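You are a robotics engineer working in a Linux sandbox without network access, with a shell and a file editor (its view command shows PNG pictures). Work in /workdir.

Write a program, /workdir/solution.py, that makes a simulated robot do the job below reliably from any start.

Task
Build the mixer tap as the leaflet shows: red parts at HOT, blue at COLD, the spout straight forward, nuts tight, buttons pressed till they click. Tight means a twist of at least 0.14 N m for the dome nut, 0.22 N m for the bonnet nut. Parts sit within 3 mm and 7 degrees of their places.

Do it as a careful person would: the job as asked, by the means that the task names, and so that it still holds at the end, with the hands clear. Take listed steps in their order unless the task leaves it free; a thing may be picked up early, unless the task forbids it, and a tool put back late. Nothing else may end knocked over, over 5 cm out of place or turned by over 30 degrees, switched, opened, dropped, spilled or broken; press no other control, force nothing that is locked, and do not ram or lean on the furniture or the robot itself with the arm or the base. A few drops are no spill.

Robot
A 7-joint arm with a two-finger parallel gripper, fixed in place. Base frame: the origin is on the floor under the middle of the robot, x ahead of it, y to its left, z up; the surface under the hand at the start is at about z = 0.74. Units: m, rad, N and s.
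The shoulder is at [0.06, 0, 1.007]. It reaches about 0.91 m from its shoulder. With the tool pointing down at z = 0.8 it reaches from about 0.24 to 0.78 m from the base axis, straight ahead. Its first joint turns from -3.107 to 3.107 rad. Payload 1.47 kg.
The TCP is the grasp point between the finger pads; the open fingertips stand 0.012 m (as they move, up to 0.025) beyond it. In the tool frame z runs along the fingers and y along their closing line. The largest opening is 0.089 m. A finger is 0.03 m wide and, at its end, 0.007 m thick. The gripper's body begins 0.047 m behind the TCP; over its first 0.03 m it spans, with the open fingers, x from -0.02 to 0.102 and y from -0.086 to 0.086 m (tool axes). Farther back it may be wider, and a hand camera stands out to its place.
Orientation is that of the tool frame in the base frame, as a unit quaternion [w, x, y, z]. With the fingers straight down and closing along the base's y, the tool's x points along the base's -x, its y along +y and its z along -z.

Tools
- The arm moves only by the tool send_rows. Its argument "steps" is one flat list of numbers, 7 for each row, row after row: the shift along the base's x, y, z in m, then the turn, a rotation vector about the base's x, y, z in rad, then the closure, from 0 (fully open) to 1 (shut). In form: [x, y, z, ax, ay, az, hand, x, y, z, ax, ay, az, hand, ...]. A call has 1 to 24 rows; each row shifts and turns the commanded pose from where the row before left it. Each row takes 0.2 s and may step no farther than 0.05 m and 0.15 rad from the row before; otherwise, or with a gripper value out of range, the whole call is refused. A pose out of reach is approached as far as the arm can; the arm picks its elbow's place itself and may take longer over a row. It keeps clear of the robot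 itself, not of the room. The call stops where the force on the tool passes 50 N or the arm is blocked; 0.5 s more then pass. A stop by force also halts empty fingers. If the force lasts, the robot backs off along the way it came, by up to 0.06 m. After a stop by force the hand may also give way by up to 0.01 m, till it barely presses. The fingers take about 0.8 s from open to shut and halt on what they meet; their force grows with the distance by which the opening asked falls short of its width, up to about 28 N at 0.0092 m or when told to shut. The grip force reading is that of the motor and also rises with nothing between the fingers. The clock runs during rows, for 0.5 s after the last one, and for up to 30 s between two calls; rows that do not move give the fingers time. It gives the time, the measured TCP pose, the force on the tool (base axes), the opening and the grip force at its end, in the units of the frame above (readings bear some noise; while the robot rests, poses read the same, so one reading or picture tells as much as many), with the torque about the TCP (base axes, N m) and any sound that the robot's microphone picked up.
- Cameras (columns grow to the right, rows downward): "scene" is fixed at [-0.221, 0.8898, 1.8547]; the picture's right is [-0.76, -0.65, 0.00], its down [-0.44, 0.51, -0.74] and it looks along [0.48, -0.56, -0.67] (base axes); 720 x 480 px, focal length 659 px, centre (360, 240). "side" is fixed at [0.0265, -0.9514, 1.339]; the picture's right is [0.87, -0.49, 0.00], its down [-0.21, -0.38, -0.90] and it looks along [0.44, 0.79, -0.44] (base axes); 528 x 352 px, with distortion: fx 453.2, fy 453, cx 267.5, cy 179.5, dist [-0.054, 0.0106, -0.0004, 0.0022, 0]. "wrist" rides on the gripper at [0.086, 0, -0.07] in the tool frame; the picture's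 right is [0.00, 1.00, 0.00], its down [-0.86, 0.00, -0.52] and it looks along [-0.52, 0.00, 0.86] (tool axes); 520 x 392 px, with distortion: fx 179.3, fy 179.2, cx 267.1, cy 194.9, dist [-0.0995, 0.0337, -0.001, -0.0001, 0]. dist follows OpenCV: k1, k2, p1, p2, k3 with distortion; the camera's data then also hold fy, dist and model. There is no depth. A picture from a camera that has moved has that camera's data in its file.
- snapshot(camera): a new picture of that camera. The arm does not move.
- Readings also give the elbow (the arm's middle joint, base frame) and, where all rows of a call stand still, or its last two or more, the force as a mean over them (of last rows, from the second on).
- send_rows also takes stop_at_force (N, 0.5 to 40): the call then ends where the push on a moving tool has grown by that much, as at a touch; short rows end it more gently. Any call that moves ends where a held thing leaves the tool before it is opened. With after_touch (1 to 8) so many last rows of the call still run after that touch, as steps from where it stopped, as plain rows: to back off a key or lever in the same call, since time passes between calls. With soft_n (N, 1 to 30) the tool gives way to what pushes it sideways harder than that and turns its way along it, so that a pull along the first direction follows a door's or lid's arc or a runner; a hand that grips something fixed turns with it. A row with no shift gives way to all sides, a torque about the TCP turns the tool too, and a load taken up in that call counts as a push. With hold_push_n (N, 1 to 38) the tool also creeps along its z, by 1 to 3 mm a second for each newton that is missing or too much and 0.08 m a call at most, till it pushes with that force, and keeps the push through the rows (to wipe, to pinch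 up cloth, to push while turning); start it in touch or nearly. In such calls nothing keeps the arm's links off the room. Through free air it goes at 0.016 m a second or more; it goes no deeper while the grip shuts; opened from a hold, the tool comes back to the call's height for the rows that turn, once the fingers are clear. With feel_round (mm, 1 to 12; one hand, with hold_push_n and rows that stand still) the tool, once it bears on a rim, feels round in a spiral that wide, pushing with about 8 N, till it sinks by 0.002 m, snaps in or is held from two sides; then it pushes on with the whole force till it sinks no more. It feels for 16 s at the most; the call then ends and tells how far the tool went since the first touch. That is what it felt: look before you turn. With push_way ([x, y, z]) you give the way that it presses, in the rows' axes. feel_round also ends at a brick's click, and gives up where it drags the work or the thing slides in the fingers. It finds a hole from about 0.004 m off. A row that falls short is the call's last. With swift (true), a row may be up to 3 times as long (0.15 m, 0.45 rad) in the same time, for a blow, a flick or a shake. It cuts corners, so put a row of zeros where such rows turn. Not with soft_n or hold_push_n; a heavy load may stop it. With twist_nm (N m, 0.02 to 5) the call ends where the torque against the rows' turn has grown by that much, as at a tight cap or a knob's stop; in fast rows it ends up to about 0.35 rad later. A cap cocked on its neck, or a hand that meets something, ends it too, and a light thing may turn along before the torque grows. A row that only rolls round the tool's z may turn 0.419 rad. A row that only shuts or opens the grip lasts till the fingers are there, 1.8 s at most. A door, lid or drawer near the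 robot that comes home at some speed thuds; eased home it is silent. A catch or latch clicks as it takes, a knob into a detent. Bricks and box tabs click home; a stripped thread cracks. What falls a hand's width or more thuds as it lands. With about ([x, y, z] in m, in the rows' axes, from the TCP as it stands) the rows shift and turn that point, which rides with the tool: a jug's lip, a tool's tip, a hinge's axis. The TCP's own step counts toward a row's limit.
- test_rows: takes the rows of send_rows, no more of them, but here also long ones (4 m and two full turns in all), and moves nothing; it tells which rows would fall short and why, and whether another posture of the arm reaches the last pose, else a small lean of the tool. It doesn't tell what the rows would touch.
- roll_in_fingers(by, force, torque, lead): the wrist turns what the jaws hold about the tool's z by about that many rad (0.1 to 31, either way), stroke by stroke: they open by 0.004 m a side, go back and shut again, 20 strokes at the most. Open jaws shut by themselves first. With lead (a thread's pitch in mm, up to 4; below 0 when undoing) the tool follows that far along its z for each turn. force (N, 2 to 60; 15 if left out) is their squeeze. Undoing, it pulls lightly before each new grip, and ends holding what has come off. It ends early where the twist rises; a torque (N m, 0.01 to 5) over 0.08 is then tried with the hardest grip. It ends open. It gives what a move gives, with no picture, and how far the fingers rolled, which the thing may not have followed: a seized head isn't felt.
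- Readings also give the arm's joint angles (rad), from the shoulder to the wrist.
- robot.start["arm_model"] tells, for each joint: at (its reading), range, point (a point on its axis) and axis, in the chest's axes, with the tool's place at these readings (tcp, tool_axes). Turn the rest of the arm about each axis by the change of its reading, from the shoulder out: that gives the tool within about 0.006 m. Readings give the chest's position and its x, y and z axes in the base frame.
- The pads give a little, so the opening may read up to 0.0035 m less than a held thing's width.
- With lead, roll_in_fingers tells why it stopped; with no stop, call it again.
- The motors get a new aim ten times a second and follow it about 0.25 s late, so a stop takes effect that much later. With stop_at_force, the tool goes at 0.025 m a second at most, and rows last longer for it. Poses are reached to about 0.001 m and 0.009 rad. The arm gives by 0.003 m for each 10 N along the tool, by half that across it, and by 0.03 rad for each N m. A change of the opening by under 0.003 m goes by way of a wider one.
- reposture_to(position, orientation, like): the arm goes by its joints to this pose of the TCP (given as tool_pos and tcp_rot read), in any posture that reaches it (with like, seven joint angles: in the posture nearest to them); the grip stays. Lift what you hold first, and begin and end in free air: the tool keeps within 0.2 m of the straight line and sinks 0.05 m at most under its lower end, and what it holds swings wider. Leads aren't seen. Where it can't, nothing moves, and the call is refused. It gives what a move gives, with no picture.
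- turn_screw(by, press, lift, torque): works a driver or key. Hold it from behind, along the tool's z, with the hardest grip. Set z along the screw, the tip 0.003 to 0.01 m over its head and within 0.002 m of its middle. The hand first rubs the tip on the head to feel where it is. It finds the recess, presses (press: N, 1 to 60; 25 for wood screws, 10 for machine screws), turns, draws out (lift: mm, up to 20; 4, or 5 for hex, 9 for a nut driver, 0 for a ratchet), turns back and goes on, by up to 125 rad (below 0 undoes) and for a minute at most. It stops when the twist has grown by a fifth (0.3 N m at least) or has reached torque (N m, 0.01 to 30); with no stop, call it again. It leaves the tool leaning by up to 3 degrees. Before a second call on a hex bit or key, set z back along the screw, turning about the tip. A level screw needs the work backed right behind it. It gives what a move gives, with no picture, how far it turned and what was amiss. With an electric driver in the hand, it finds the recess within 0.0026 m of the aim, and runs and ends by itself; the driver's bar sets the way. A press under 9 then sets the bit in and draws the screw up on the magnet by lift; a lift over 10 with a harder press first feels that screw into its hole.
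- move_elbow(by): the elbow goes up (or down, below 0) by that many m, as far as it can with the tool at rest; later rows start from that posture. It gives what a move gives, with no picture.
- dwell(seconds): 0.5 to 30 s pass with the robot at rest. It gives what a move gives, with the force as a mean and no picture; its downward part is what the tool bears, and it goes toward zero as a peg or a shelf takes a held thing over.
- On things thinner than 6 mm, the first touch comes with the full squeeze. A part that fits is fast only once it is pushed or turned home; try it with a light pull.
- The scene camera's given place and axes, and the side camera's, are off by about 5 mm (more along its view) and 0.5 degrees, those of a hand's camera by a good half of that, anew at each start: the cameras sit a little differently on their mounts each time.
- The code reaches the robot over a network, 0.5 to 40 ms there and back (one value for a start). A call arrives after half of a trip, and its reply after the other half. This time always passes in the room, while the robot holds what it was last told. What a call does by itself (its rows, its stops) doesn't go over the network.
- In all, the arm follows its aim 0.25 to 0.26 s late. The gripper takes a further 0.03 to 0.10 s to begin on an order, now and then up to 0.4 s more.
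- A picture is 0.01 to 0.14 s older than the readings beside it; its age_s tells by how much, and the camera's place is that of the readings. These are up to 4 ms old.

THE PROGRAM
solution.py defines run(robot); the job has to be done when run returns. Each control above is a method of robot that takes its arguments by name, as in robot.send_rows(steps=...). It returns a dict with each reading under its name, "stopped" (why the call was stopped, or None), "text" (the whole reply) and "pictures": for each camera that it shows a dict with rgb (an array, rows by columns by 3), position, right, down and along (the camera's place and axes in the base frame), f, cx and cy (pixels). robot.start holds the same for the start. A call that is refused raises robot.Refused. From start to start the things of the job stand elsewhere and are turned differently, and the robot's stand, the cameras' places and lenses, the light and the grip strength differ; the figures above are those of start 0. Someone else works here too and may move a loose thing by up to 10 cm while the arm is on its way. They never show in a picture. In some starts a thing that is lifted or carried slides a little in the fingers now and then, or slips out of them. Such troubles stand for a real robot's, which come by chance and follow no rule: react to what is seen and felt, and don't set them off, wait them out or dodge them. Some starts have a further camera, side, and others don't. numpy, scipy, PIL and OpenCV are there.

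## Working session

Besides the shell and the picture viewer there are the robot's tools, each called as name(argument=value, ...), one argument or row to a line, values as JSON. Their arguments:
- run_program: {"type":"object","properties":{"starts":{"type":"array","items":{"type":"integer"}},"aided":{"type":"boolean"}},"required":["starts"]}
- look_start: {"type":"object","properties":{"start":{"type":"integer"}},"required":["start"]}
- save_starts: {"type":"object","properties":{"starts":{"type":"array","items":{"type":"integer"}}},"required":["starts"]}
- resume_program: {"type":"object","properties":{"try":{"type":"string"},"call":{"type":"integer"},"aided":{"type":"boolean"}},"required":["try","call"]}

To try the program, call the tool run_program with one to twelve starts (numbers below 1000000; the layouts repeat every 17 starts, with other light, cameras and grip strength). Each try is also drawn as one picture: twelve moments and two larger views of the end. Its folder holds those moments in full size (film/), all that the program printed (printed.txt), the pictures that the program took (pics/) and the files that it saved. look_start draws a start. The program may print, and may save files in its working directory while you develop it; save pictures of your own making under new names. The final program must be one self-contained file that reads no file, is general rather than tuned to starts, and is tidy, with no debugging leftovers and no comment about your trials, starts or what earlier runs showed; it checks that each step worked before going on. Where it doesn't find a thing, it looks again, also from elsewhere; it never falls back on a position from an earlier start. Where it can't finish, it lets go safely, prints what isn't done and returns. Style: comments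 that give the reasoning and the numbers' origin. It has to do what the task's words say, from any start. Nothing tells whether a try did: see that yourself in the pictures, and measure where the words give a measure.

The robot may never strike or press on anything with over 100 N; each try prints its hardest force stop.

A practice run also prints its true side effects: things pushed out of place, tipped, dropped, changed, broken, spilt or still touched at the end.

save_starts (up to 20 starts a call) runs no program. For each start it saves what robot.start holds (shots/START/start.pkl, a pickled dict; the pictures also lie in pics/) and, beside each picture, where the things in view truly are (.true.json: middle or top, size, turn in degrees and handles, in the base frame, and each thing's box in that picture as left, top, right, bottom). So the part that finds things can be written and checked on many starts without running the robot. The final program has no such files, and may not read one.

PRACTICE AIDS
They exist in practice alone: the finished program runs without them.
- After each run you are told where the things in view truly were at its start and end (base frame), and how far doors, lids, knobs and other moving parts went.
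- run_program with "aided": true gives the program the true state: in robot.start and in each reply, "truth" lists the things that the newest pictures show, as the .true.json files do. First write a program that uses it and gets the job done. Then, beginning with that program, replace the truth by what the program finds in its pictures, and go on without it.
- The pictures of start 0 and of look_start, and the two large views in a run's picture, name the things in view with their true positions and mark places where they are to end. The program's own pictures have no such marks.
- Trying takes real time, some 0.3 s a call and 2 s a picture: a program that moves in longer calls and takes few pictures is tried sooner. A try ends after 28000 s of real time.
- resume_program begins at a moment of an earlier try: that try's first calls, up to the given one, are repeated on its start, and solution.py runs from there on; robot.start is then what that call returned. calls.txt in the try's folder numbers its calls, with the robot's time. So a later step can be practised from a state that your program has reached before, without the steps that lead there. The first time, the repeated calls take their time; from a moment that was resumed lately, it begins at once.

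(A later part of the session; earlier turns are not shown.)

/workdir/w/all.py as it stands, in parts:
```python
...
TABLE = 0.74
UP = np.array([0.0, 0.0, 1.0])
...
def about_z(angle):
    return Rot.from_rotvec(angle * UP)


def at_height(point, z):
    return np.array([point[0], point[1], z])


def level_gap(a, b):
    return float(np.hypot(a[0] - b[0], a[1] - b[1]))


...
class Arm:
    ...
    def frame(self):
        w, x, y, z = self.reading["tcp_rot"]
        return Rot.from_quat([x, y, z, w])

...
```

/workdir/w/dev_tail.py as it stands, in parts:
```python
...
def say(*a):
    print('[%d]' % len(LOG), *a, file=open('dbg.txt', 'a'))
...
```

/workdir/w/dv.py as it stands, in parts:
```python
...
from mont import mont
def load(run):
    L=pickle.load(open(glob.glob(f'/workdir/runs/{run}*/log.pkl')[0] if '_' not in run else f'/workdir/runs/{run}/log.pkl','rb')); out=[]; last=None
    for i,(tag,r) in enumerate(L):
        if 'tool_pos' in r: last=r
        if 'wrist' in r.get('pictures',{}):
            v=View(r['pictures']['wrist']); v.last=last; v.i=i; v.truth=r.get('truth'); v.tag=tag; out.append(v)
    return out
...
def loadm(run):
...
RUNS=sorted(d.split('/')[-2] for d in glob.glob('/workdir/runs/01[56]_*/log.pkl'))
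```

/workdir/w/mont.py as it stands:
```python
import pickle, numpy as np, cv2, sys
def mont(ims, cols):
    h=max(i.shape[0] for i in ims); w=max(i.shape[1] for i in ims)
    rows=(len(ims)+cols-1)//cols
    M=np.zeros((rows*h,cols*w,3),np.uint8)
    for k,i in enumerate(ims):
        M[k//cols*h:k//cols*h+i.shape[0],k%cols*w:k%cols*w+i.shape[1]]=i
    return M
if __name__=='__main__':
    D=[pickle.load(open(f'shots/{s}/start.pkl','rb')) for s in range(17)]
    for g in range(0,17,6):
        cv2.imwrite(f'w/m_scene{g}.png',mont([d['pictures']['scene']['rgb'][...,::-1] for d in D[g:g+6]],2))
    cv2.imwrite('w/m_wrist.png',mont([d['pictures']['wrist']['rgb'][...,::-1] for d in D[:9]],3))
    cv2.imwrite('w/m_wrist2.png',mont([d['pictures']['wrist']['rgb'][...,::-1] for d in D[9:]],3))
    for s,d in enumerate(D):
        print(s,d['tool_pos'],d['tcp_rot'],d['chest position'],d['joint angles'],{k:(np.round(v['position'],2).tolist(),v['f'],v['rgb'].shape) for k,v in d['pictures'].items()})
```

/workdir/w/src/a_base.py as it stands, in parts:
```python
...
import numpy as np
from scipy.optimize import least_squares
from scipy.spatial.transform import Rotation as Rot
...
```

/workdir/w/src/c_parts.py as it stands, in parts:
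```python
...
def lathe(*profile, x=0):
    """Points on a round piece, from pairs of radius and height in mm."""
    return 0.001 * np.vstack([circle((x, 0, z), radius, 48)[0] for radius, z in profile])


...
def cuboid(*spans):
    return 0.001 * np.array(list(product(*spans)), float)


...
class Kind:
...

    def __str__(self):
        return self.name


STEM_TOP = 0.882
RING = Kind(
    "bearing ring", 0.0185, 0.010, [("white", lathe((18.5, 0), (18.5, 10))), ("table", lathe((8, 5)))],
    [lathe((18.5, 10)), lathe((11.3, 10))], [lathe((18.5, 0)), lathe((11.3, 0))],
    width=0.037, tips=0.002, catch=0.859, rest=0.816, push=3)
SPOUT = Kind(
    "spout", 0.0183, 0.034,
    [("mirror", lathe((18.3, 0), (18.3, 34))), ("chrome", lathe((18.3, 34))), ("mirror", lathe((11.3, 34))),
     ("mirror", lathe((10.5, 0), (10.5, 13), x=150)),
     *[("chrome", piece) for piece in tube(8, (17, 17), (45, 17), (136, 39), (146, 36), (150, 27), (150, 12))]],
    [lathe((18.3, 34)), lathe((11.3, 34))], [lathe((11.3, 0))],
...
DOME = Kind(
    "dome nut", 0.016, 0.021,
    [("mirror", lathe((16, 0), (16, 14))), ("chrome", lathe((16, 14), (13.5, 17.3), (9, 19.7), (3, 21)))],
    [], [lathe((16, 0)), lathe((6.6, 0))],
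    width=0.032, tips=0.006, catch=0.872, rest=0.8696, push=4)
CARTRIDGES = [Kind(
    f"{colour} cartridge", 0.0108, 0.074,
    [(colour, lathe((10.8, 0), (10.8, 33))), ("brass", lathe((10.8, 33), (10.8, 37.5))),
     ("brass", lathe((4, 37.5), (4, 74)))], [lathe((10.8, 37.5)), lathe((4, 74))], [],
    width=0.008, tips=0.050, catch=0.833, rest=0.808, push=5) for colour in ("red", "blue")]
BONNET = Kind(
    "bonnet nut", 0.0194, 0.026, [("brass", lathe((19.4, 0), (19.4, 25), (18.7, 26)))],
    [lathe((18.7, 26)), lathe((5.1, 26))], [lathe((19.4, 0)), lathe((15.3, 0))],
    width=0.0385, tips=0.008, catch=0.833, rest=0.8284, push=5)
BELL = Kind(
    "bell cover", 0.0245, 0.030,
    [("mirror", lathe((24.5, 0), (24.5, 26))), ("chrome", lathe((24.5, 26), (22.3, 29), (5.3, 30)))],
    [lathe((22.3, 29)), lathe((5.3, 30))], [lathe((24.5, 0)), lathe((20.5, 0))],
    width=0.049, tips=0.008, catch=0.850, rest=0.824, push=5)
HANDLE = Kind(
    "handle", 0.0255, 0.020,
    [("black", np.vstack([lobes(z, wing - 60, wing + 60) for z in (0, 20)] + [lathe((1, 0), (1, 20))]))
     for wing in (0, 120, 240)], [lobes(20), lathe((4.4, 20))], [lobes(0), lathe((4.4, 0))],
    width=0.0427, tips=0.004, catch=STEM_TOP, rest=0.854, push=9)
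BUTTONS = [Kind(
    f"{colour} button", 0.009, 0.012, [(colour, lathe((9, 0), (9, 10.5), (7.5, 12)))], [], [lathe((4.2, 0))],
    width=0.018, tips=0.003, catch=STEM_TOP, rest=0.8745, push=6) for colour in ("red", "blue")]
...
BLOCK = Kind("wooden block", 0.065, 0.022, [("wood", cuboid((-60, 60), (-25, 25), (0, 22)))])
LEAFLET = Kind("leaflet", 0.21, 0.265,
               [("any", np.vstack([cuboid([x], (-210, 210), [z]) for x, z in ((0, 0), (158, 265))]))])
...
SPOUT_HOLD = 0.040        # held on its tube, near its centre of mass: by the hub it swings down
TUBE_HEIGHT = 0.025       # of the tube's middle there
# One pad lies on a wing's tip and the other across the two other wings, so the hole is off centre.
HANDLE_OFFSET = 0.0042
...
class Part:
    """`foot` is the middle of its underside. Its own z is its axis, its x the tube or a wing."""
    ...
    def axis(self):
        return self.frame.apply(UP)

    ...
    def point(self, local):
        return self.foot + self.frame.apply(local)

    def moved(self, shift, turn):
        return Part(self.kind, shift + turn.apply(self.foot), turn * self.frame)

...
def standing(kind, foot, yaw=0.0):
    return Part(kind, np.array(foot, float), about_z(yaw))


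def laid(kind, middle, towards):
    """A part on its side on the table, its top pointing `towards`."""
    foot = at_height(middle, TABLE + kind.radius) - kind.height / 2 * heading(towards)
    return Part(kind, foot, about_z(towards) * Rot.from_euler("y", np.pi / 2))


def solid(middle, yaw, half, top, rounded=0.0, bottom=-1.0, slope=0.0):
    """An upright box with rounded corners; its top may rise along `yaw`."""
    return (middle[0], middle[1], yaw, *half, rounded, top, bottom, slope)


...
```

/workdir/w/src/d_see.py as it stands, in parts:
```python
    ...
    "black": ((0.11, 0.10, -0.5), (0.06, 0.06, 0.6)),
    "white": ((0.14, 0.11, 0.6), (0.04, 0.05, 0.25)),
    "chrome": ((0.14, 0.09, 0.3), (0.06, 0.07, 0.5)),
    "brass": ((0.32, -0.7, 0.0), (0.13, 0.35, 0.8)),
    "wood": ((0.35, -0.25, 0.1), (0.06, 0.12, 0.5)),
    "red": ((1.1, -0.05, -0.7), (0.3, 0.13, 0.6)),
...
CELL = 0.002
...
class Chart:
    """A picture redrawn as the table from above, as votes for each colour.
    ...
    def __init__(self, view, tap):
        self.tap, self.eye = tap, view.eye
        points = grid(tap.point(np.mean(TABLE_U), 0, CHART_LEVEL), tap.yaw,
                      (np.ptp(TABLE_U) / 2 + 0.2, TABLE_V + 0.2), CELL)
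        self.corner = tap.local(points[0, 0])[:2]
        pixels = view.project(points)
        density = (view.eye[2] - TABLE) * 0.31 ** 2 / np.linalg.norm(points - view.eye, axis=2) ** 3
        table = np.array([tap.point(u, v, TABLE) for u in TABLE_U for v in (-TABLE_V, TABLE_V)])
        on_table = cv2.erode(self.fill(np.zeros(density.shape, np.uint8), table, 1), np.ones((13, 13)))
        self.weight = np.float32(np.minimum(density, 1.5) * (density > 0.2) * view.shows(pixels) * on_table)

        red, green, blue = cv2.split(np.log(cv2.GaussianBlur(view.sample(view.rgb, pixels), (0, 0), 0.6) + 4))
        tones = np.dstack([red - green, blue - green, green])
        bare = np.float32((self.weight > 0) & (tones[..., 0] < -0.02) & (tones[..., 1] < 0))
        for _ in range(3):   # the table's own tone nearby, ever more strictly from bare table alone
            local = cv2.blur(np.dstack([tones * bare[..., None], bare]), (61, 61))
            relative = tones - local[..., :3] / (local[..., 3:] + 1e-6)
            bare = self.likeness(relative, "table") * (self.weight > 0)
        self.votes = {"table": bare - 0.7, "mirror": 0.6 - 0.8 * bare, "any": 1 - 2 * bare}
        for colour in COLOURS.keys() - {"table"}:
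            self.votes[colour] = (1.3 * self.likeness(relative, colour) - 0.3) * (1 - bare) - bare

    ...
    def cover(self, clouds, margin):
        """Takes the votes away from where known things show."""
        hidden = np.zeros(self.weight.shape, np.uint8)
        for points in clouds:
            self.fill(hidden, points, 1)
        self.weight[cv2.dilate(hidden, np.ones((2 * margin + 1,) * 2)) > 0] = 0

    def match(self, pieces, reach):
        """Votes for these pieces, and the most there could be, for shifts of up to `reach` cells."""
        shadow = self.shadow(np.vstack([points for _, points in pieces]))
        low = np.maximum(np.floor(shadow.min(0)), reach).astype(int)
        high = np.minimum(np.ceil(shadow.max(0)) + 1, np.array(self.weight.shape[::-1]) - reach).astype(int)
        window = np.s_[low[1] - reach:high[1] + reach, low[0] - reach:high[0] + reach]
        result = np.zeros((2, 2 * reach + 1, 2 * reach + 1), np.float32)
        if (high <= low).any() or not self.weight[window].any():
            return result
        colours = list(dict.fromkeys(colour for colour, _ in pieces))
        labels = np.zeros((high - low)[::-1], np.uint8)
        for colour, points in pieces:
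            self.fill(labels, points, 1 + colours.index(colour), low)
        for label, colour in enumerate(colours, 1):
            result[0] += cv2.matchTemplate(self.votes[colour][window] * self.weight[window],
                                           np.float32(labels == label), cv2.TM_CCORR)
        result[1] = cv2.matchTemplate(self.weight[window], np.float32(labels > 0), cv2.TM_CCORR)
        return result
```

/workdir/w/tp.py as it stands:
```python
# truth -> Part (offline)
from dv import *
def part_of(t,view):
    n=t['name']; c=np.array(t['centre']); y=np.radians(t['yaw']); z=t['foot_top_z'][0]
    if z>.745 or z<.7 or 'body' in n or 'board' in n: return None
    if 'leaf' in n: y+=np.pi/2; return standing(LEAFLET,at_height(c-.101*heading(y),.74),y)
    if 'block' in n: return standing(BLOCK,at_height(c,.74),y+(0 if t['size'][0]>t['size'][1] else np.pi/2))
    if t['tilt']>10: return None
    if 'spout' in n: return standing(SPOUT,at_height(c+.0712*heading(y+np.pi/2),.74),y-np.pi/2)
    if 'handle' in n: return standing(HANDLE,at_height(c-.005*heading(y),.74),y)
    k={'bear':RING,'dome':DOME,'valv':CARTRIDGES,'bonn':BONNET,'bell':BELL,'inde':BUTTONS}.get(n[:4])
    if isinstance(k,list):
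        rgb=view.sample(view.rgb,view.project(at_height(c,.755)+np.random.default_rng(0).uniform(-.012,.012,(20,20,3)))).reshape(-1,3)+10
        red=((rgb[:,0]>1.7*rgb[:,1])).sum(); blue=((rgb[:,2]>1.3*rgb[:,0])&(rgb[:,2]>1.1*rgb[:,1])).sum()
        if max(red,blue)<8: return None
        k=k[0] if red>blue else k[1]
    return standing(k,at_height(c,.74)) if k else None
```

View /tmp/a.png

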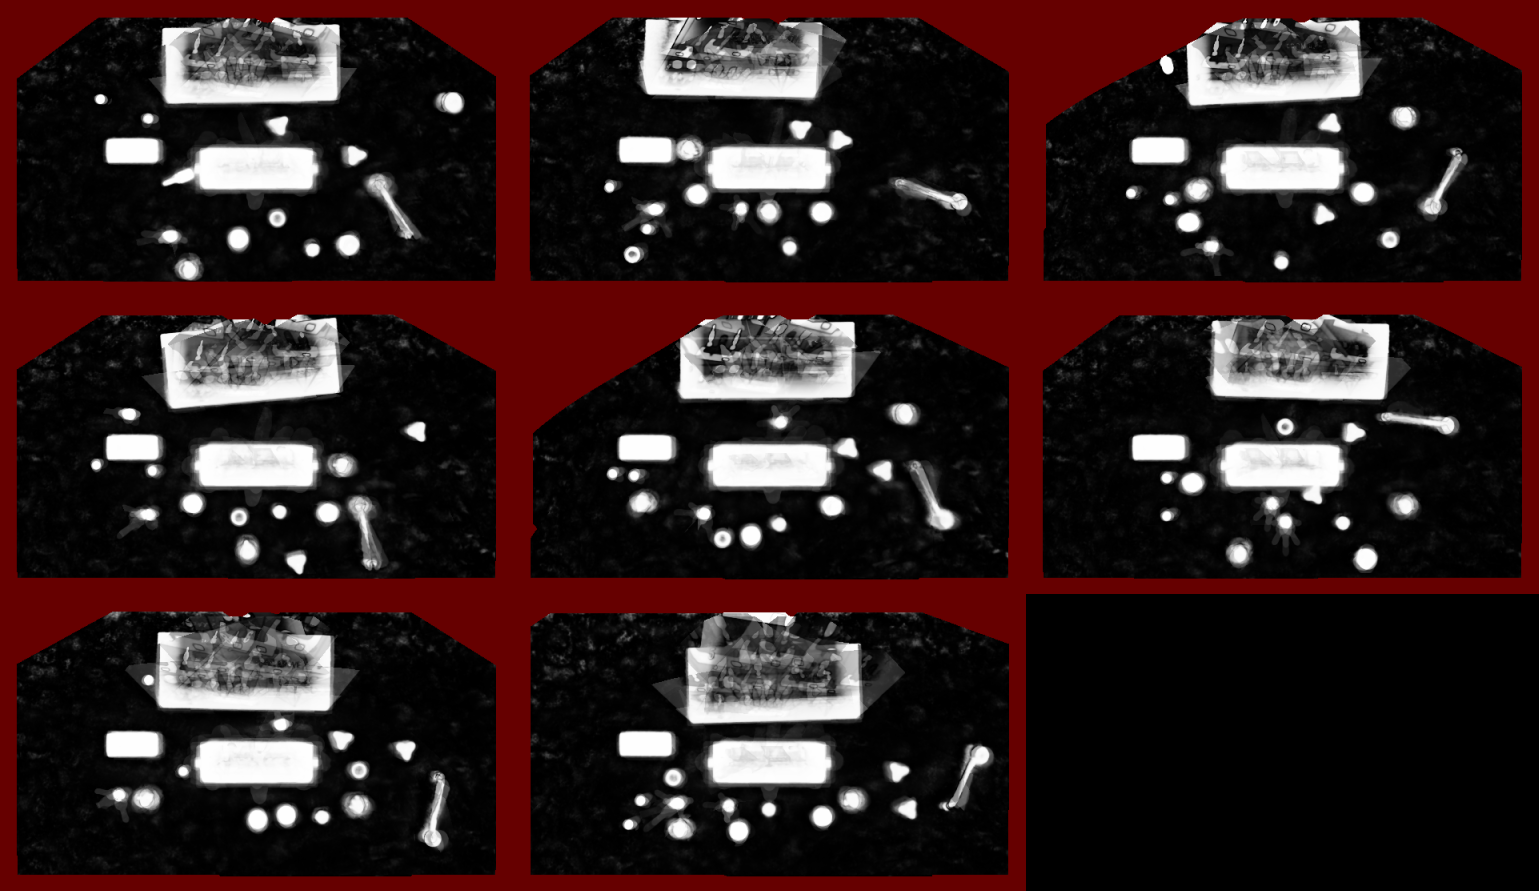

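```bash
cd /workdir/w; python3 - <<'E'
s=open('src/d_see.py').read()
s=s.replace('''            local = cv2.blur(np.dstack([tones * bare[..., None], bare]), (61, 61))
            relative = tones - local[..., :3] / (local[..., 3:] + 1e-6)
''','''            sums = np.dstack([tones * bare[..., None], bare])
            local = cv2.blur(sums, (61, 61)) + 0.05 * np.float32(cv2.mean(sums)) / (bare.mean() + 1e-6)
            relative = tones - local[..., :3] / (local[..., 3:] + 1e-6)
''').replace('(density > 0.2)','(density > 0.12)')
s+='''

def match(part, charts, reach):
    """Shifts the part by up to `reach` to where it has most votes.

    Returns those votes, their share of the most there could be, and the shifted part.
    """
    cells, pieces = round(reach / CELL), part.pieces()
    votes, most = sum(chart.match(pieces, cells) for chart in charts)
    best = np.unravel_index(votes.argmax(), votes.shape)
    shift = about_z(charts[0].tap.yaw).apply([*(np.array(best) - cells) * CELL, 0])
    return votes[best], votes[best] / (most[best] + 1e-6), part.moved(shift, Rot.identity())


def find_leaflet(charts, tap):
    """Its sheet is matched anywhere behind the tap. Returns None if it isn't there."""
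    found = (0, 0, standing(LEAFLET, tap.point(0.17, 0, TABLE), tap.yaw))
    for turns, reach in ((np.arange(-20, 21, 4), 0.12), (np.arange(-3, 4), 0.016)):
        found = max((match(standing(LEAFLET, found[2].foot, found[2].yaw + turn), charts, reach)
                     for turn in np.radians(turns)), key=lambda result: result[0])
    say('leaflet', found[1], tap.local(found[2].foot), np.degrees(found[2].yaw - tap.yaw))  #D
    return found[2] if found[1] > 0.6 else None


@lru_cache(None)
def poses(kind):
    """The ways a thing can rest on the table, with its first piece over the origin."""
    def turns(span, step):
        return np.radians(np.arange(0, span, step))

    yaws = {SPOUT: turns(360, 5), HANDLE: turns(120, 10), BLOCK: turns(180, 5)}.get(kind, [0.0])
    found = [standing(kind, TABLE * UP, yaw) for yaw in yaws]
    if kind is SPOUT:
        found += [laid(kind, np.zeros(3), yaw, spin) for yaw in yaws for spin in (-SPOUT_SPIN, SPOUT_SPIN)]
    elif kind is not BLOCK:   # which end of a short part is which only a close look tells
        yaws = turns(360, 10) if kind in CARTRIDGES else turns(180, 15)
        found += [laid(kind, np.zeros(3), yaw) for yaw in yaws]
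    return [part.moved(-at_height(part.middles()[0], 0), Rot.identity()) for part in found]


def find_things(charts, wanted):
    """Explains what stands out from the table by the wanted kinds, the best explanation first.

    Returns the things found, and the places of whatever else stands out.
    """
    tap, corner, wanted, found = charts[0].tap, charts[0].corner, list(wanted), []

    def standing_out(colour="any"):
        weight = sum(chart.weight for chart in charts)
        votes = sum(chart.weight * np.maximum(chart.votes[colour], 0) for chart in charts)
        return votes / (weight + 0.05)

    def peaks():
        blurred = cv2.GaussianBlur(standing_out(), (0, 0), 3.5)
        cells = np.argwhere((blurred > 0.22) & (blurred == cv2.dilate(blurred, np.ones((11, 11)))))
        return [tap.point(*(corner + cell * CELL), 0) for cell in cells]

    def explain(spot):
        cell = tuple(np.int32((tap.local(spot)[:2] - corner) / CELL))
        near = [chart for chart in charts if chart.weight[cell[0] - 8:cell[0] + 9, cell[1] - 8:cell[1] + 9].any()]
        results = [(0, 0, None)]
        for kind in set(wanted):
            for pose in poses(kind):
                cells = np.int32((tap.local(spot + pose.middles())[:, :2] - corner) / CELL)
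                if near and shown["any"][tuple(cells.T)].min() > 0.25 and shown[kind.colour][cell] > 0.15:
                    votes, share, part = match(pose.moved(spot, Rot.identity()), near, 0.014)
                    results.append((votes * (1 if part.upright else 0.9) * (share > 0.2), share, part))
        return max(results, key=lambda result: result[0])

    shown = {colour: cv2.dilate(standing_out(colour), np.ones((9, 9))) for colour in charts[0].votes}
    queue = [(*explain(spot), spot, 0) for spot in peaks()]
    while wanted and queue:
        queue.sort(key=lambda entry: entry[0])
        votes, share, part, spot, known = queue.pop()
        if votes < 15:   # a button seen just once, from afar, has more
            break
        if known < len(found) and (part.kind not in wanted or match(part, charts, 0)[0] < 0.85 * votes):
            queue.append((*explain(spot), spot, len(found)))
            continue
        part.score = (votes, share)  #D
        found.append(part)
        wanted.remove(part.kind)
        for chart in charts:
            chart.cover([points for _, points in part.pieces()], 1)
    return found, peaks()
'''
open('src/d_see.py','w').write(s)
s=open('src/c_parts.py').read()
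s=s.replace('''    def __str__(self):
        return self.name
''','''    def __str__(self):
        return self.name

    @property
    def colour(self):
        return next(colour for colour, _ in self.pieces if colour != "mirror")
''')
s=s.replace('''    def moved(self, shift, turn):''','''    def pieces(self):
        """Its pieces where they are, from the lowest up."""
        placed = [(colour, self.point(points)) for colour, points in self.kind.pieces]
        return sorted(placed, key=lambda piece: round(piece[1][:, 2].mean(), 4))

    def middles(self):
        return self.point([points.mean(0) for _, points in self.kind.pieces])

    def moved(self, shift, turn):''')
a=s.index('def laid('); b=s.index('def solid(')
s=s[:a]+'''def resting(kind, middle, frame):
    """A part turned like that on the table, with the middle of its axis over `middle`."""
    lowest = min(frame.apply(points)[:, 2].min() for _, points in kind.pieces)
    return Part(kind, at_height(middle - frame.apply(kind.height / 2 * UP), TABLE - lowest), frame)


def laid(kind, middle, towards, spin=np.pi):
    """A part on its side, its top pointing `towards`; `spin` is about its own axis."""
    return resting(kind, middle, Rot.from_euler("ZYZ", [towards, np.pi / 2, spin]))


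'''+s[b:]
s=s.replace('''TUBE_HEIGHT = 0.025       # of the tube's middle there
''','''TUBE_HEIGHT = 0.017       # of the tube's middle there
SPOUT_SPIN = np.radians(87)   # on its side it rests on its hub and its thinner nozzle
''')
open('src/c_parts.py','w').write(s)
E
sed -i 's/^def load(run):/S.say=say=print\ndef load(run):/' dv.py
cat > t3.py <<'E'
from tp import *
import time
ALL=[RING,SPOUT,DOME,*CARTRIDGES,BONNET,BONNET,BELL,BELL,HANDLE,HANDLE,*BUTTONS,BLOCK]
def tap_clouds(tap):
    cl=[cuboid((-45,45),(-135,135),(0,39)),cuboid((-12,12),(-158,158),(0,7)),cuboid((-26,26),(-102,102),(39,52)),cuboid((-19,19),(-95,95),(52,77))]+[lathe((r,70),(r,z))+[0,v,0] for v,r,z in ((-.076,18,93),(0,11,132),(.076,18,93))]
    return [tap.point(0,0,.74)+about_z(tap.yaw).apply(c) for c in cl]
for r in (sys.argv[1:] or RUNS):
    V,tap=loadm(r); t0=time.time(); V=V[:4]+[v for v in V[4:13] if v.tag[2][-2]=='look_down_at']
    C=[Chart(v,tap) for v in V]
    for c in C: c.cover(tap_clouds(tap),2)
    t1=time.time(); leaf=find_leaflet(C,tap); t2=time.time()
    for c in C: c.cover([leaf.point(np.vstack([LEAFLET.pieces[0][1],cuboid([193],(-210,210),[0])]))],3)
    F,rest=find_things(C,ALL)
    T=[]
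    for v in V:
        for t in v.truth:
            p=part_of(t,v)
            if p and all(level_gap(p.foot,q.foot)>.005 for q in T): T.append(p)
    print(r,len(F),len(T),'t',np.diff([t0,t1,t2,time.time()]).round(1),'rest',[tap.local(x)[:2].round(3) for x in rest])
    out=[]
    for p in F+[leaf]:
        q=min(T,key=lambda q:level_gap(p.foot,q.foot)); d=level_gap(p.foot,q.foot); per={HANDLE:120,SPOUT:360,BLOCK:180,LEAFLET:360}.get(p.kind)
        dy=(np.degrees(p.yaw-q.yaw)+per/2)%per-per/2 if per else 0
        out.append('%s%s%s %.0f%s %s'%(p.kind.name[:4]+p.kind.name[-2:],'' if q.kind is p.kind else '!!'+q.kind.name,'' if p.upright else ' LYING',d*1e3,'/%.0f'%dy if per else '','(%.0f %.2f)'%p.score if hasattr(p,'score') else ''))
    print('   ',' | '.join(out))
E
python3 t3.py
```

```text
leaflet 0.8930442 [0.17  0.012 0.74 ] 1.0
015_start0 13 14 t [3.3 2.3 7.9] rest [array([-0.204, -0.14 ]), array([0.046, 0.372]), array([0.122, 0.276])]
    woodck 4/0 (4453 0.65) | spouut 1/-1 (2229 0.45) | bonnut 2 (1864 0.68) | handle 2/6 (1786 0.59) | domeut!!bearing ring 1 (1127 0.59) | handle 2/6 (1096 0.48) | bluege!!wooden block LYING 157 (1015 0.61) | beller 3 (756 0.42) | beller 3 (687 0.66) | red ge 1 (526 0.56) | bonnut 3 (474 0.38) | red on 2 (269 0.69) | blueon 2 (155 0.84) | leafet 5/-0 
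leaflet 0.91431594 [ 0.154 -0.014  0.74 ] -4.999999999999998
015_start13 14 15 t [3.1 2.3 7. ] rest [array([-0.152,  0.302]), array([0.046, 0.372])]
    woodck 5/0 (4315 0.66) | beller 2 (2591 0.60) | beller 1 (2142 0.48) | bonnut 1 (1740 0.67) | bonnut 1 (1670 0.64) | spouut 2/1 (1530 0.45) | red ge 1 (1137 0.66) | domeut 3 (1050 0.61) | handle 1/-1 (977 0.45) | handle 0/2 (963 0.48) | bluege 1 (785 0.68) | bearng 0 (488 0.31) | blueon 1 (265 0.76) | red on 2 (248 0.71) | leafet 7/-0 
leaflet 0.89326733 [0.186 0.094 0.74 ] -1.0
015_start2 14 15 t [3.  2.  8.5] rest [array([-0.16 ,  0.306]), array([0.044, 0.372])]
    woodck 4/0 (4472 0.62) | beller 3 (2332 0.53) | bonnut 2 (1965 0.72) | handle 1/3 (1658 0.54) | bonnut 1 (1565 0.56) | beller 2 (1556 0.50) | domeut 3 (1017 0.62) | bluege 1 (989 0.56) | handle 0/-4 (975 0.48) | spouut 2/-2 (898 0.35) | red ge 2 (863 0.63) | bearng 1 (334 0.50) | red on 1 (281 0.68) | blueon 3 (232 0.77) | leafet 6/0 
leaflet 0.9185373 [0.186 0.014 0.74 ] 1.0000000000000013
016_start18 13 15 t [2.8 2.1 7.1] rest [array([-0.184,  0.278]), array([-0.118, -0.144]), array([0.046, 0.374]), array([ 0.056, -0.11 ])]
    woodck 4/0 (4730 0.65) | handle 1/1 (1732 0.58) | beller 2 (1653 0.51) | handle 1/-4 (1631 0.57) | bonnut 1 (1522 0.64) | bonnut 1 (1498 0.72) | red ge 1 (1078 0.62) | domeut!!bearing ring 4 (1020 0.68) | spouut 3/2 (921 0.50) | bluege 2 (810 0.66) | beller 0 (742 0.46) | blueon 1 (202 0.78) | red on 1 (179 0.67) | leafet 7/0 
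leaflet 0.9268791 [0.174 0.016 0.74 ] 3.0000000000000004
016_start20 14 15 t [2.5 1.9 6.5] rest [array([0.044, 0.372])]
    woodck 6/0 (3894 0.64) | beller 2 (1584 0.43) | spouut 2/1 (1541 0.46) | bonnut 1 (1467 0.64) | handle 1/0 (1431 0.52) | handle 2/0 (1198 0.50) | beller 1 (1009 0.57) | bonnut 2 (964 0.58) | domeut 1 (819 0.60) | bluege 1 (522 0.49) | bearng 1 (392 0.38) | red on 1 (332 0.75) | blueon 1 (233 0.77) | red ge 2 (146 0.62) | leafet 7/-0 
leaflet 0.8656793 [0.152 0.008 0.74 ] -2.0000000000000004
016_start21 13 15 t [2.8 2.  7.3] rest [array([-0.192, -0.148]), array([-0.066, -0.124]), array([0.04 , 0.374])]
    woodck 4/0 (5107 0.67) | spouut 1/0 (1960 0.40) | beller 1 (1724 0.45) | handle 1/-3 (1639 0.53) | bonnut 1 (1412 0.57) | bonnut 0 (1217 0.68) | beller 1 (701 0.43) | bluege 1 (691 0.63) | domeut!!bearing ring 2 (680 0.46) | handle 0/4 (646 0.43) | red ge 1 (501 0.53) | red on 0 (223 0.78) | blueon 2 (203 0.85) | leafet 7/0 
leaflet 0.8967139 [0.166 0.006 0.74 ] 5.999999999999996
016_start22 14 15 t [3.  2.2 6.9] rest []
    woodck 2/0 (4886 0.65) | spouut 2/-2 (2026 0.44) | beller 1 (1938 0.51) | bonnut 1 (1770 0.66) | beller 1 (1740 0.49) | bonnut 2 (1282 0.61) | domeut 1 (1193 0.59) | bearng 0 (1079 0.48) | bluege 2 (910 0.66) | handle 1/1 (773 0.42) | handle 2/-4 (529 0.53) | red ge 1 (518 0.68) | red on 1 (415 0.69) | blueon 1 (232 0.76) | leafet 7/-0 
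leaflet 0.90734863 [0.166 0.01  0.74 ] 2.999999999999998
016_start23 13 15 t [2.8 2.  8.4] rest [array([-0.23 , -0.026])]
    woodck 1/0 (4607 0.66) | beller 2 (2541 0.56) | bonnut 1 (1683 0.64) | handle 1/-1 (1682 0.55) | bonnut 2 (1654 0.59) | spouut 2/2 (1524 0.47) | red ge 1 (1198 0.67) | domeut!!bearing ring 1 (1183 0.64) | beller 1 (1153 0.44) | handle 1/-2 (628 0.56) | bluege 1 (530 0.68) | red on 1 (293 0.68) | blueon 2 (174 0.85) | leafet 6/0 
leaflet 0.7059113 [0.172 0.006 0.74 ] 0.0
016_start24 14 15 t [2.5 1.8 7. ] rest [array([0.044, 0.372])]
    woodck 9/0 (4080 0.66) | bonnut 1 (2005 0.73) | bonnut 0 (1313 0.54) | bluege 2 (1236 0.62) | domeut 1 (1086 0.57) | spouut 2/0 (1054 0.34) | handle 1/1 (1029 0.46) | beller 1 (990 0.39) | handle 1/4 (974 0.50) | beller 4 (821 0.54) | red ge 2 (778 0.61) | bearng 1 (408 0.27) | red on 1 (247 0.71) | blueon 2 (240 0.79) | leafet 6/0 
leaflet 0.92346466 [0.166 0.054 0.74 ] 3.0
016_start25 13 15 t [2.8 2.  7.7] rest [array([-0.118, -0.11 ]), array([0.046, 0.374])]
    woodck 2/0 (5092 0.66) | bonnut 1 (2624 0.78) | beller 2 (1440 0.53) | beller 1 (1418 0.47) | bonnut 0 (1407 0.58) | bluege 1 (1186 0.64) | spouut 4/2 (1148 0.35) | domeut 2 (1000 0.60) | handle 0/2 (980 0.45) | handle 1/4 (949 0.47) | red ge 1 (305 0.67) | red on 0 (301 0.69) | blueon 2 (140 0.74) | leafet 6/-1 
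leaflet 0.9034618 [ 0.174 -0.042  0.74 ] -2.0
016_start26 14 15 t [2.9 2.  7.5] rest [array([-0.144, -0.152]), array([-0.034,  0.296]), array([0.046, 0.372]), array([ 0.118, -0.388])]
    woodck 4/0 (4441 0.62) | handle 4/-2 (1795 0.69) | bonnut 2 (1593 0.64) | beller 1 (1357 0.53) | beller 1 (1257 0.44) | spouut 4/-2 (1230 0.48) | bluege 2 (1188 0.58) | red ge 0 (1164 0.59) | domeut!!bearing ring 2 (1154 0.56) | handle 2/4 (1073 0.50) | bonnut 2 (448 0.49) | red on 1 (308 0.64) | blueon 2 (294 0.76) | bearng 1 (22 0.27) | leafet 6/-1 
leaflet 0.90904874 [ 0.138 -0.042  0.74 ] 2.999999999999998
016_start27 13 15 t [2.8 2.1 6.5] rest [array([-0.232, -0.064]), array([0.052, 0.372])]
    woodck 4/0 (5396 0.67) | bonnut 1 (1631 0.78) | bonnut 1 (1433 0.64) | beller 2 (1306 0.55) | domeut!!bearing ring 3 (1103 0.68) | handle 2/3 (1096 0.50) | spouut 3/-2 (1077 0.47) | bluege 3 (979 0.62) | handle 2/1 (955 0.52) | beller 3 (810 0.41) | red on 2 (434 0.65) | blueon 2 (331 0.73) | red ge 0 (295 0.67) | leafet 7/-1 
leaflet 0.9150289 [0.136 0.03  0.74 ] -1.0000000000000013
016_start28 13 15 t [2.8 2.2 6.1] rest [array([-0.136, -0.164]), array([0.044, 0.372])]
    woodck 5/0 (4490 0.61) | bonnut 1 (1992 0.70) | bonnut 0 (1934 0.68) | beller 2 (1506 0.51) | beller 1 (1422 0.44) | red ge 1 (1074 0.61) | spouut 4/2 (1056 0.40) | handle 2/-6 (875 0.44) | domeut!!bearing ring 1 (864 0.59) | handle 1/0 (734 0.51) | bluege 1 (707 0.64) | red on 2 (348 0.66) | blueon 2 (150 0.84) | leafet 6/-0 
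leaflet 0.78536975 [ 0.16  -0.052  0.74 ] -1.90833280887811e-14
016_start29 13 15 t [2.7 1.8 6.5] rest [array([-0.248,  0.038])]
    woodck 2/0 (4896 0.64) | bonnut 2 (2143 0.66) | handle 2/-2 (1790 0.60) | spouut 1/0 (1620 0.34) | bonnut 1 (1308 0.74) | handle 2/2 (1192 0.49) | red ge 2 (930 0.57) | bluege 1 (813 0.60) | domeut!!bearing ring 2 (742 0.63) | beller 2 (667 0.64) | beller 3 (442 0.32) | blueon 1 (380 0.72) | red on 0 (267 0.68) | leafet 7/-1 
leaflet 0.9098551 [ 0.106 -0.014  0.74 ] 2.0000000000000093
016_start32 14 15 t [2.6 1.9 6.9] rest [array([-0.162,  0.356]), array([0.05 , 0.372])]
    woodck 6/0 (5462 0.73) | bonnut 2 (1851 0.76) | beller 2 (1709 0.57) | bonnut 1 (1578 0.69) | domeut 0 (1199 0.63) | beller 2 (1057 0.47) | red ge 2 (1043 0.65) | handle 2/4 (991 0.48) | bearng 2 (962 0.49) | bluege 2 (890 0.61) | handle 1/-4 (766 0.48) | spouut 4/-2 (577 0.53) | red on 1 (278 0.66) | blueon 1 (204 0.76) | leafet 5/0 
```

```bash
cd /workdir/w; python3 - <<'E'
s=open('src/c_parts.py').read()
s=s.replace('[("white", lathe((18.5, 0), (18.5, 10))), ("table", lathe((8, 5)))]','[("chrome", lathe((18.5, 0), (18.5, 10))), ("table", lathe((10, 5)))]')
open('src/c_parts.py','w').write(s)
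s=open('src/d_see.py').read()
s=s.replace('''    "white": ((0.14, 0.11, 0.6), (0.04, 0.05, 0.25)),\n''','')
s=s.replace('''{"table": bare - 0.7, "mirror": 0.6 - 0.8 * bare, "any": 1 - 2 * bare}''','''{"table": 2 * np.sqrt(bare) - 1, "mirror": 0.5 - 0.7 * bare, "any": 1 - 2 * bare}''')
s=s.replace('''        return max(results, key=lambda result: result[0])
''','''        best = max(results, key=lambda result: result[0])  #D
        if best[2]: best[2].second = max([(r[0] / (best[0] + 1e-6), r[2].kind.name[:4] + 'L' * r[2].lying) for r in results[1:] if r[2].kind is not best[2].kind or r[2].upright != best[2].upright] + [(0, '')])  #D
        return max(results, key=lambda result: result[0])
''')
open('src/d_see.py','w').write(s)
s=open('t3.py').read()
s=s.replace("'(%.0f %.2f)'%p.score if hasattr(p,'score') else ''))","'(%.2f %.2f%s)'%(p.score[1],*p.second) if hasattr(p,'score') else ''))\n        if not(q.kind is not p.kind or d>.0045 or hasattr(p,'score') and (p.second[0]>.85 or p.score[1]<.33)) or p.kind is LEAFLET: out.pop()")
open('t3.py','w').write(s)
E
python3 - <<'E'
import pickle,json,glob
for f in sorted(glob.glob('/workdir/shots/[0-3]/pics/*scene.true.json'))[:3]:
    T=json.load(open(f)); T=T if isinstance(T,list) else T.get('things',T)
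    for t in T:
        if 'block' in t['name'] or 'leaf' in t['name']: print(t)
E
python3 t3.py | grep -v ^leaflet
```

```text
Traceback (most recent call last):
  File "/workdir/w/t3.py", line 13, in <module>
    F,rest=find_things(C,ALL)
           ~~~~~~~~~~~^^^^^^^
  File "/workdir/w/all.py", line 895, in find_things
    queue = [(*explain(spot), spot, 0) for spot in peaks()]
               ~~~~~~~^^^^^^
  File "/workdir/w/all.py", line 891, in explain
    if best[2]: best[2].second = max([(r[0] / (best[0] + 1e-6), r[2].kind.name[:4] + 'L' * r[2].lying) for r in results[1:] if r[2].kind is not best[2].kind or r[2].upright != best[2].upright] + [(0, '')])  #D
                                                                                     ~~~~^~~~~~~~~~~~
TypeError: can't multiply sequence by non-int of type 'numpy.bool'
```

```bash
cd /workdir/w; sed -i "s/'L' \* r\[2\].lying/'L' * int(r[2].lying)/" src/d_see.py; python3 t3.py | grep -v ^leaflet; python3 - <<'E'
from dv import *
V=load('016_start27')
print([t for v in V[:13] for t in v.truth if 'block' in t['name'] or 'leaf' in t['name']][:3])
E
```

```text
015_start0 14 14 t [2.8 2.  7.2] rest [array([0.046, 0.372]), array([0.122, 0.276])]
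    bearng 2 (0.53 0.92dome) | bluege!!wooden block LYING 157 (0.61 0.44blue) | blueon 2 (0.84 0.85blueL)
015_start13 14 15 t [2.8 2.1 6.2] rest [array([-0.152,  0.302]), array([0.046, 0.372])]
    woodck 5/0 (0.66 0.29bonn) | red on 2 (0.71 0.88red L)
015_start2 14 15 t [2.6 1.8 7.6] rest [array([-0.16 ,  0.306]), array([0.044, 0.372])]
    bearng 2 (0.59 0.86dome) | red on 1 (0.68 0.87red L) | blueon 3 (0.77 0.86blueL)
016_start18 14 15 t [2.8 2.  7. ] rest [array([-0.184,  0.278]), array([-0.126, -0.154]), array([-0.11 , -0.132]), array([0.046, 0.374]), array([ 0.056, -0.11 ])]
    domeut!!bearing ring 4 (0.66 0.76bear) | bearng!!dome nut LYING 5 (0.24 0.00bellL)
016_start20 14 15 t [2.4 1.9 6.3] rest [array([0.044, 0.372])]
    woodck 6/0 (0.64 0.32bonn) | red on 1 (0.75 0.86red L)
016_start21 14 15 t [2.6 2.1 6.5] rest [array([-0.066, -0.124]), array([0.04 , 0.374])]
    bearng 0 (0.44 0.85dome) | handle 0/4 (0.43 0.85dome)
016_start22 14 15 t [2.7 2.  6.4] rest []
    bearng 0 (0.57 0.85dome) | red on 1 (0.69 0.86red L) | blueon 1 (0.76 0.85blueL)
016_start23 14 15 t [2.7 2.  8.9] rest []
    bearng 1 (0.55 0.95dome)
016_start24 14 15 t [2.3 2.  6.9] rest [array([0.044, 0.372])]
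    woodck 9/0 (0.66 0.32bonn) | spouut 2/0 (0.32 0.55bell) | red on 1 (0.71 0.86red L) | blueon 2 (0.79 0.86blueL)
016_start25 14 15 t [2.8 2.2 7.5] rest [array([0.046, 0.374])]
    
016_start26 14 15 t [2.7 2.  7.3] rest [array([-0.034,  0.296]), array([0.046, 0.372]), array([ 0.118, -0.388])]
    red on 1 (0.64 0.87red L) | blueon 2 (0.76 0.90blueL)
016_start27 13 15 t [2.7 2.  6.8] rest [array([-0.232, -0.064]), array([0.052, 0.372])]
    domeut!!bearing ring 3 (0.66 0.93bear) | blueon 2 (0.73 0.87blueL)
016_start28 14 15 t [2.8 2.  6.1] rest [array([0.044, 0.372])]
    woodck 5/0 (0.61 0.31bonn) | bearng 2 (0.50 0.99dome) | red on 2 (0.66 0.87red L)
016_start29 14 15 t [2.6 2.  7. ] rest []
    spouut 1/0 (0.32 0.34bellL) | bearng 1 (0.58 0.91dome) | beller 3 (0.29 0.67dome) | blueon 1 (0.72 0.85blueL)
016_start32 14 15 t [2.9 2.1 7.5] rest [array([-0.162,  0.356]), array([0.05 , 0.372])]
    woodck 6/0 (0.73 0.27bonn) | red on 1 (0.66 0.87red L) | blueon 1 (0.76 0.88blueL)
[{'name': 'tap leaflet', 'centre': [0.563, 0.618, 0.873], 'size': [0.42, 0.193, 0.265], 'yaw': -41.0, 'tilt': 0, 'foot_top_z': [0.74, 1.005]}, {'name': 'cartridge block', 'centre': [0.18, 0.732, 0.751], 'size': [0.12, 0.05, 0.022], 'yaw': -45.0, 'tilt': 0, 'foot_top_z': [0.74, 0.762]}, {'name': 'tap leaflet', 'centre': [0.563, 0.618, 0.873], 'size': [0.42, 0.193, 0.265], 'yaw': -41.0, 'tilt': 0, 'foot_top_z': [0.74, 1.005]}]
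```

```bash
cd /workdir/w; python3 - <<'E'
s=open('src/d_see.py').read()
a=s.index('def find_things(')
s=s[:a]+'''def find_things(charts, wanted):
    """Explains what stands out from the table by the wanted kinds.

    Returns the things found, and the places of whatever else stands out.
    """
    tap, corner = charts[0].tap, charts[0].corner

    def standing_out(colour):
        votes = sum(chart.weight * np.maximum(chart.votes[colour], 0) for chart in charts)
        return votes / (sum(chart.weight for chart in charts) + 0.05)

    def peaks(least):
        blurred = cv2.GaussianBlur(standing_out("any"), (0, 0), 3.5)
        cells = np.argwhere((blurred > least) & (blurred == cv2.dilate(blurred, np.ones((11, 11)))))
        return [tap.point(*(corner + cell * CELL), 0) for cell in cells]

    def cells(points):
        return tuple(np.int32((tap.local(points)[..., :2] - corner) / CELL).T)

    def explain(spot):
        """For each kind, its votes and best pose there. Parts mostly stand, so that wins a tie."""
        best = {kind: (0, None) for kind in wanted}
        for kind in best:
            for pose in poses(kind) if shown[kind.colour][cells(spot)] > 0.15 else ():
                if shown["any"][cells(spot + pose.middles())].min() > 0.25:
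                    votes, share, part = match(pose.moved(spot, Rot.identity()), charts, 0.014)
                    votes *= 1 if part.upright else 0.9
                    if share > 0.15 and votes > best[kind][0]:   # true matches have 0.3 or more
                        best[kind] = (votes, part)
        return *max(best.values(), key=lambda result: result[0]), best, spot

    # The best explanation goes first and takes its votes along, so that none is counted twice.
    shown = {colour: cv2.dilate(standing_out(colour), np.ones((9, 9))) for colour in charts[0].votes}
    queue, things = [explain(spot) for spot in peaks(0.22)], []
    while queue:
        queue.sort(key=lambda entry: entry[0])
        votes, part, best, spot = queue.pop()
        if votes < 15:   # a button seen just once, from afar, has more
            break
        if match(part, charts, 0)[0] < 0.85 * votes:
            queue.append(explain(spot))
            continue
        things.append((best, spot))
        for chart in charts:
            chart.cover([points for _, points in part.pieces()], 2)
    # Ring and dome nut look much alike from afar; that there is just one of each settles it.
    votes = np.reshape([[best[kind][0] for kind in wanted] for best, _ in things], (-1, len(wanted)))
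    named = {i: things[i][0][wanted[j]][1] for i, j in zip(*linear_sum_assignment(-votes)) if votes[i, j] > 0}
    for i, part in named.items(): part.score = (things[i][0][part.kind][0], match(part, charts, 0)[1]); part.second = max((v / part.score[0], k.name[:4]) for k, (v, _) in [*things[i][0].items(), (LEAFLET, (0, 0))] if k is not part.kind)  #D
    return list(named.values()), [spot for i, (_, spot) in enumerate(things) if i not in named] + peaks(0.5)
'''
s=s.replace('"wood": ((0.35, -0.25, 0.1), (0.06, 0.12, 0.5))','"wood": ((0.37, -0.33, 0.0), (0.08, 0.2, 0.6))')
s=s.replace('''        shadow = self.shadow(np.vstack([points for _, points in pieces]))
''','''        result = np.zeros((2, 2 * reach + 1, 2 * reach + 1), np.float32)
        shadow = self.shadow(np.vstack([points for _, points in pieces]))
''').replace('''        result = np.zeros((2, 2 * reach + 1, 2 * reach + 1), np.float32)
        if (high''','''        if (high''')
open('src/d_see.py','w').write(s)
s=open('src/a_base.py').read()
s=s.replace('import least_squares','import least_squares, linear_sum_assignment')
open('src/a_base.py','w').write(s)
s=open('t3.py').read()
s=s.replace("'(%.2f %.2f%s)'%(p.score[1],*p.second)","'(%.0f %.2f%s)'%(p.score[0],*p.second)").replace(" or p.score[1]<.33","")
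open('t3.py','w').write(s)
E
python3 t3.py | grep -v ^leaflet
```

```text
015_start0 14 14 t [ 2.9  2.1 10.5] rest []
    bearng 2 (1182 0.92dome) | bluege!!wooden block LYING 157 (1015 0.44blue)
015_start13 14 15 t [2.8 2.  9.1] rest []
    woodck 5/0 (4699 0.27bonn) | bearng 0 (777 1.09dome)
015_start2 14 15 t [ 2.6  1.7 10.8] rest []
    bearng 2 (397 0.86dome)
016_start18 14 15 t [2.5 1.8 8.7] rest []
    bearng 2 (752 1.32dome)
016_start20 14 15 t [2.1 1.5 7.1] rest []
    woodck 6/0 (4310 0.29bonn) | bearng 1 (471 1.15dome)
016_start21 14 15 t [2.3 1.8 8.9] rest []
    handle 0/4 (641 0.86dome)
016_start22 14 15 t [2.9 1.8 9.8] rest []
    bearng 0 (1301 0.85dome)
016_start23 14 15 t [ 2.6  1.9 12.1] rest []
    bearng 1 (1203 0.95dome)
016_start24 14 15 t [2.6 1.9 9.9] rest [array([-0.182,  0.108])]
    woodck 9/0 (4359 0.30bonn) | bearng 1 (684 1.03dome)
016_start25 14 15 t [ 2.4  2.2 12. ] rest []
    bearng 1 (772 1.03dome)
016_start26 14 15 t [ 2.9  2.1 11.7] rest []
    
016_start27 14 15 t [ 2.6  2.  10.8] rest []
    bearng 4 (993 1.07dome)
016_start28 14 15 t [ 2.8  2.2 11.3] rest []
    woodck 5/0 (5012 0.28bonn) | bearng 2 (834 0.99dome)
016_start29 14 15 t [ 2.8  2.  10. ] rest []
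    bearng 1 (776 0.91dome)
016_start32 14 15 t [2.7 2.2 9.4] rest []
    woodck 6/0 (5714 0.26bonn) | bearng 2 (1054 1.08dome)
```

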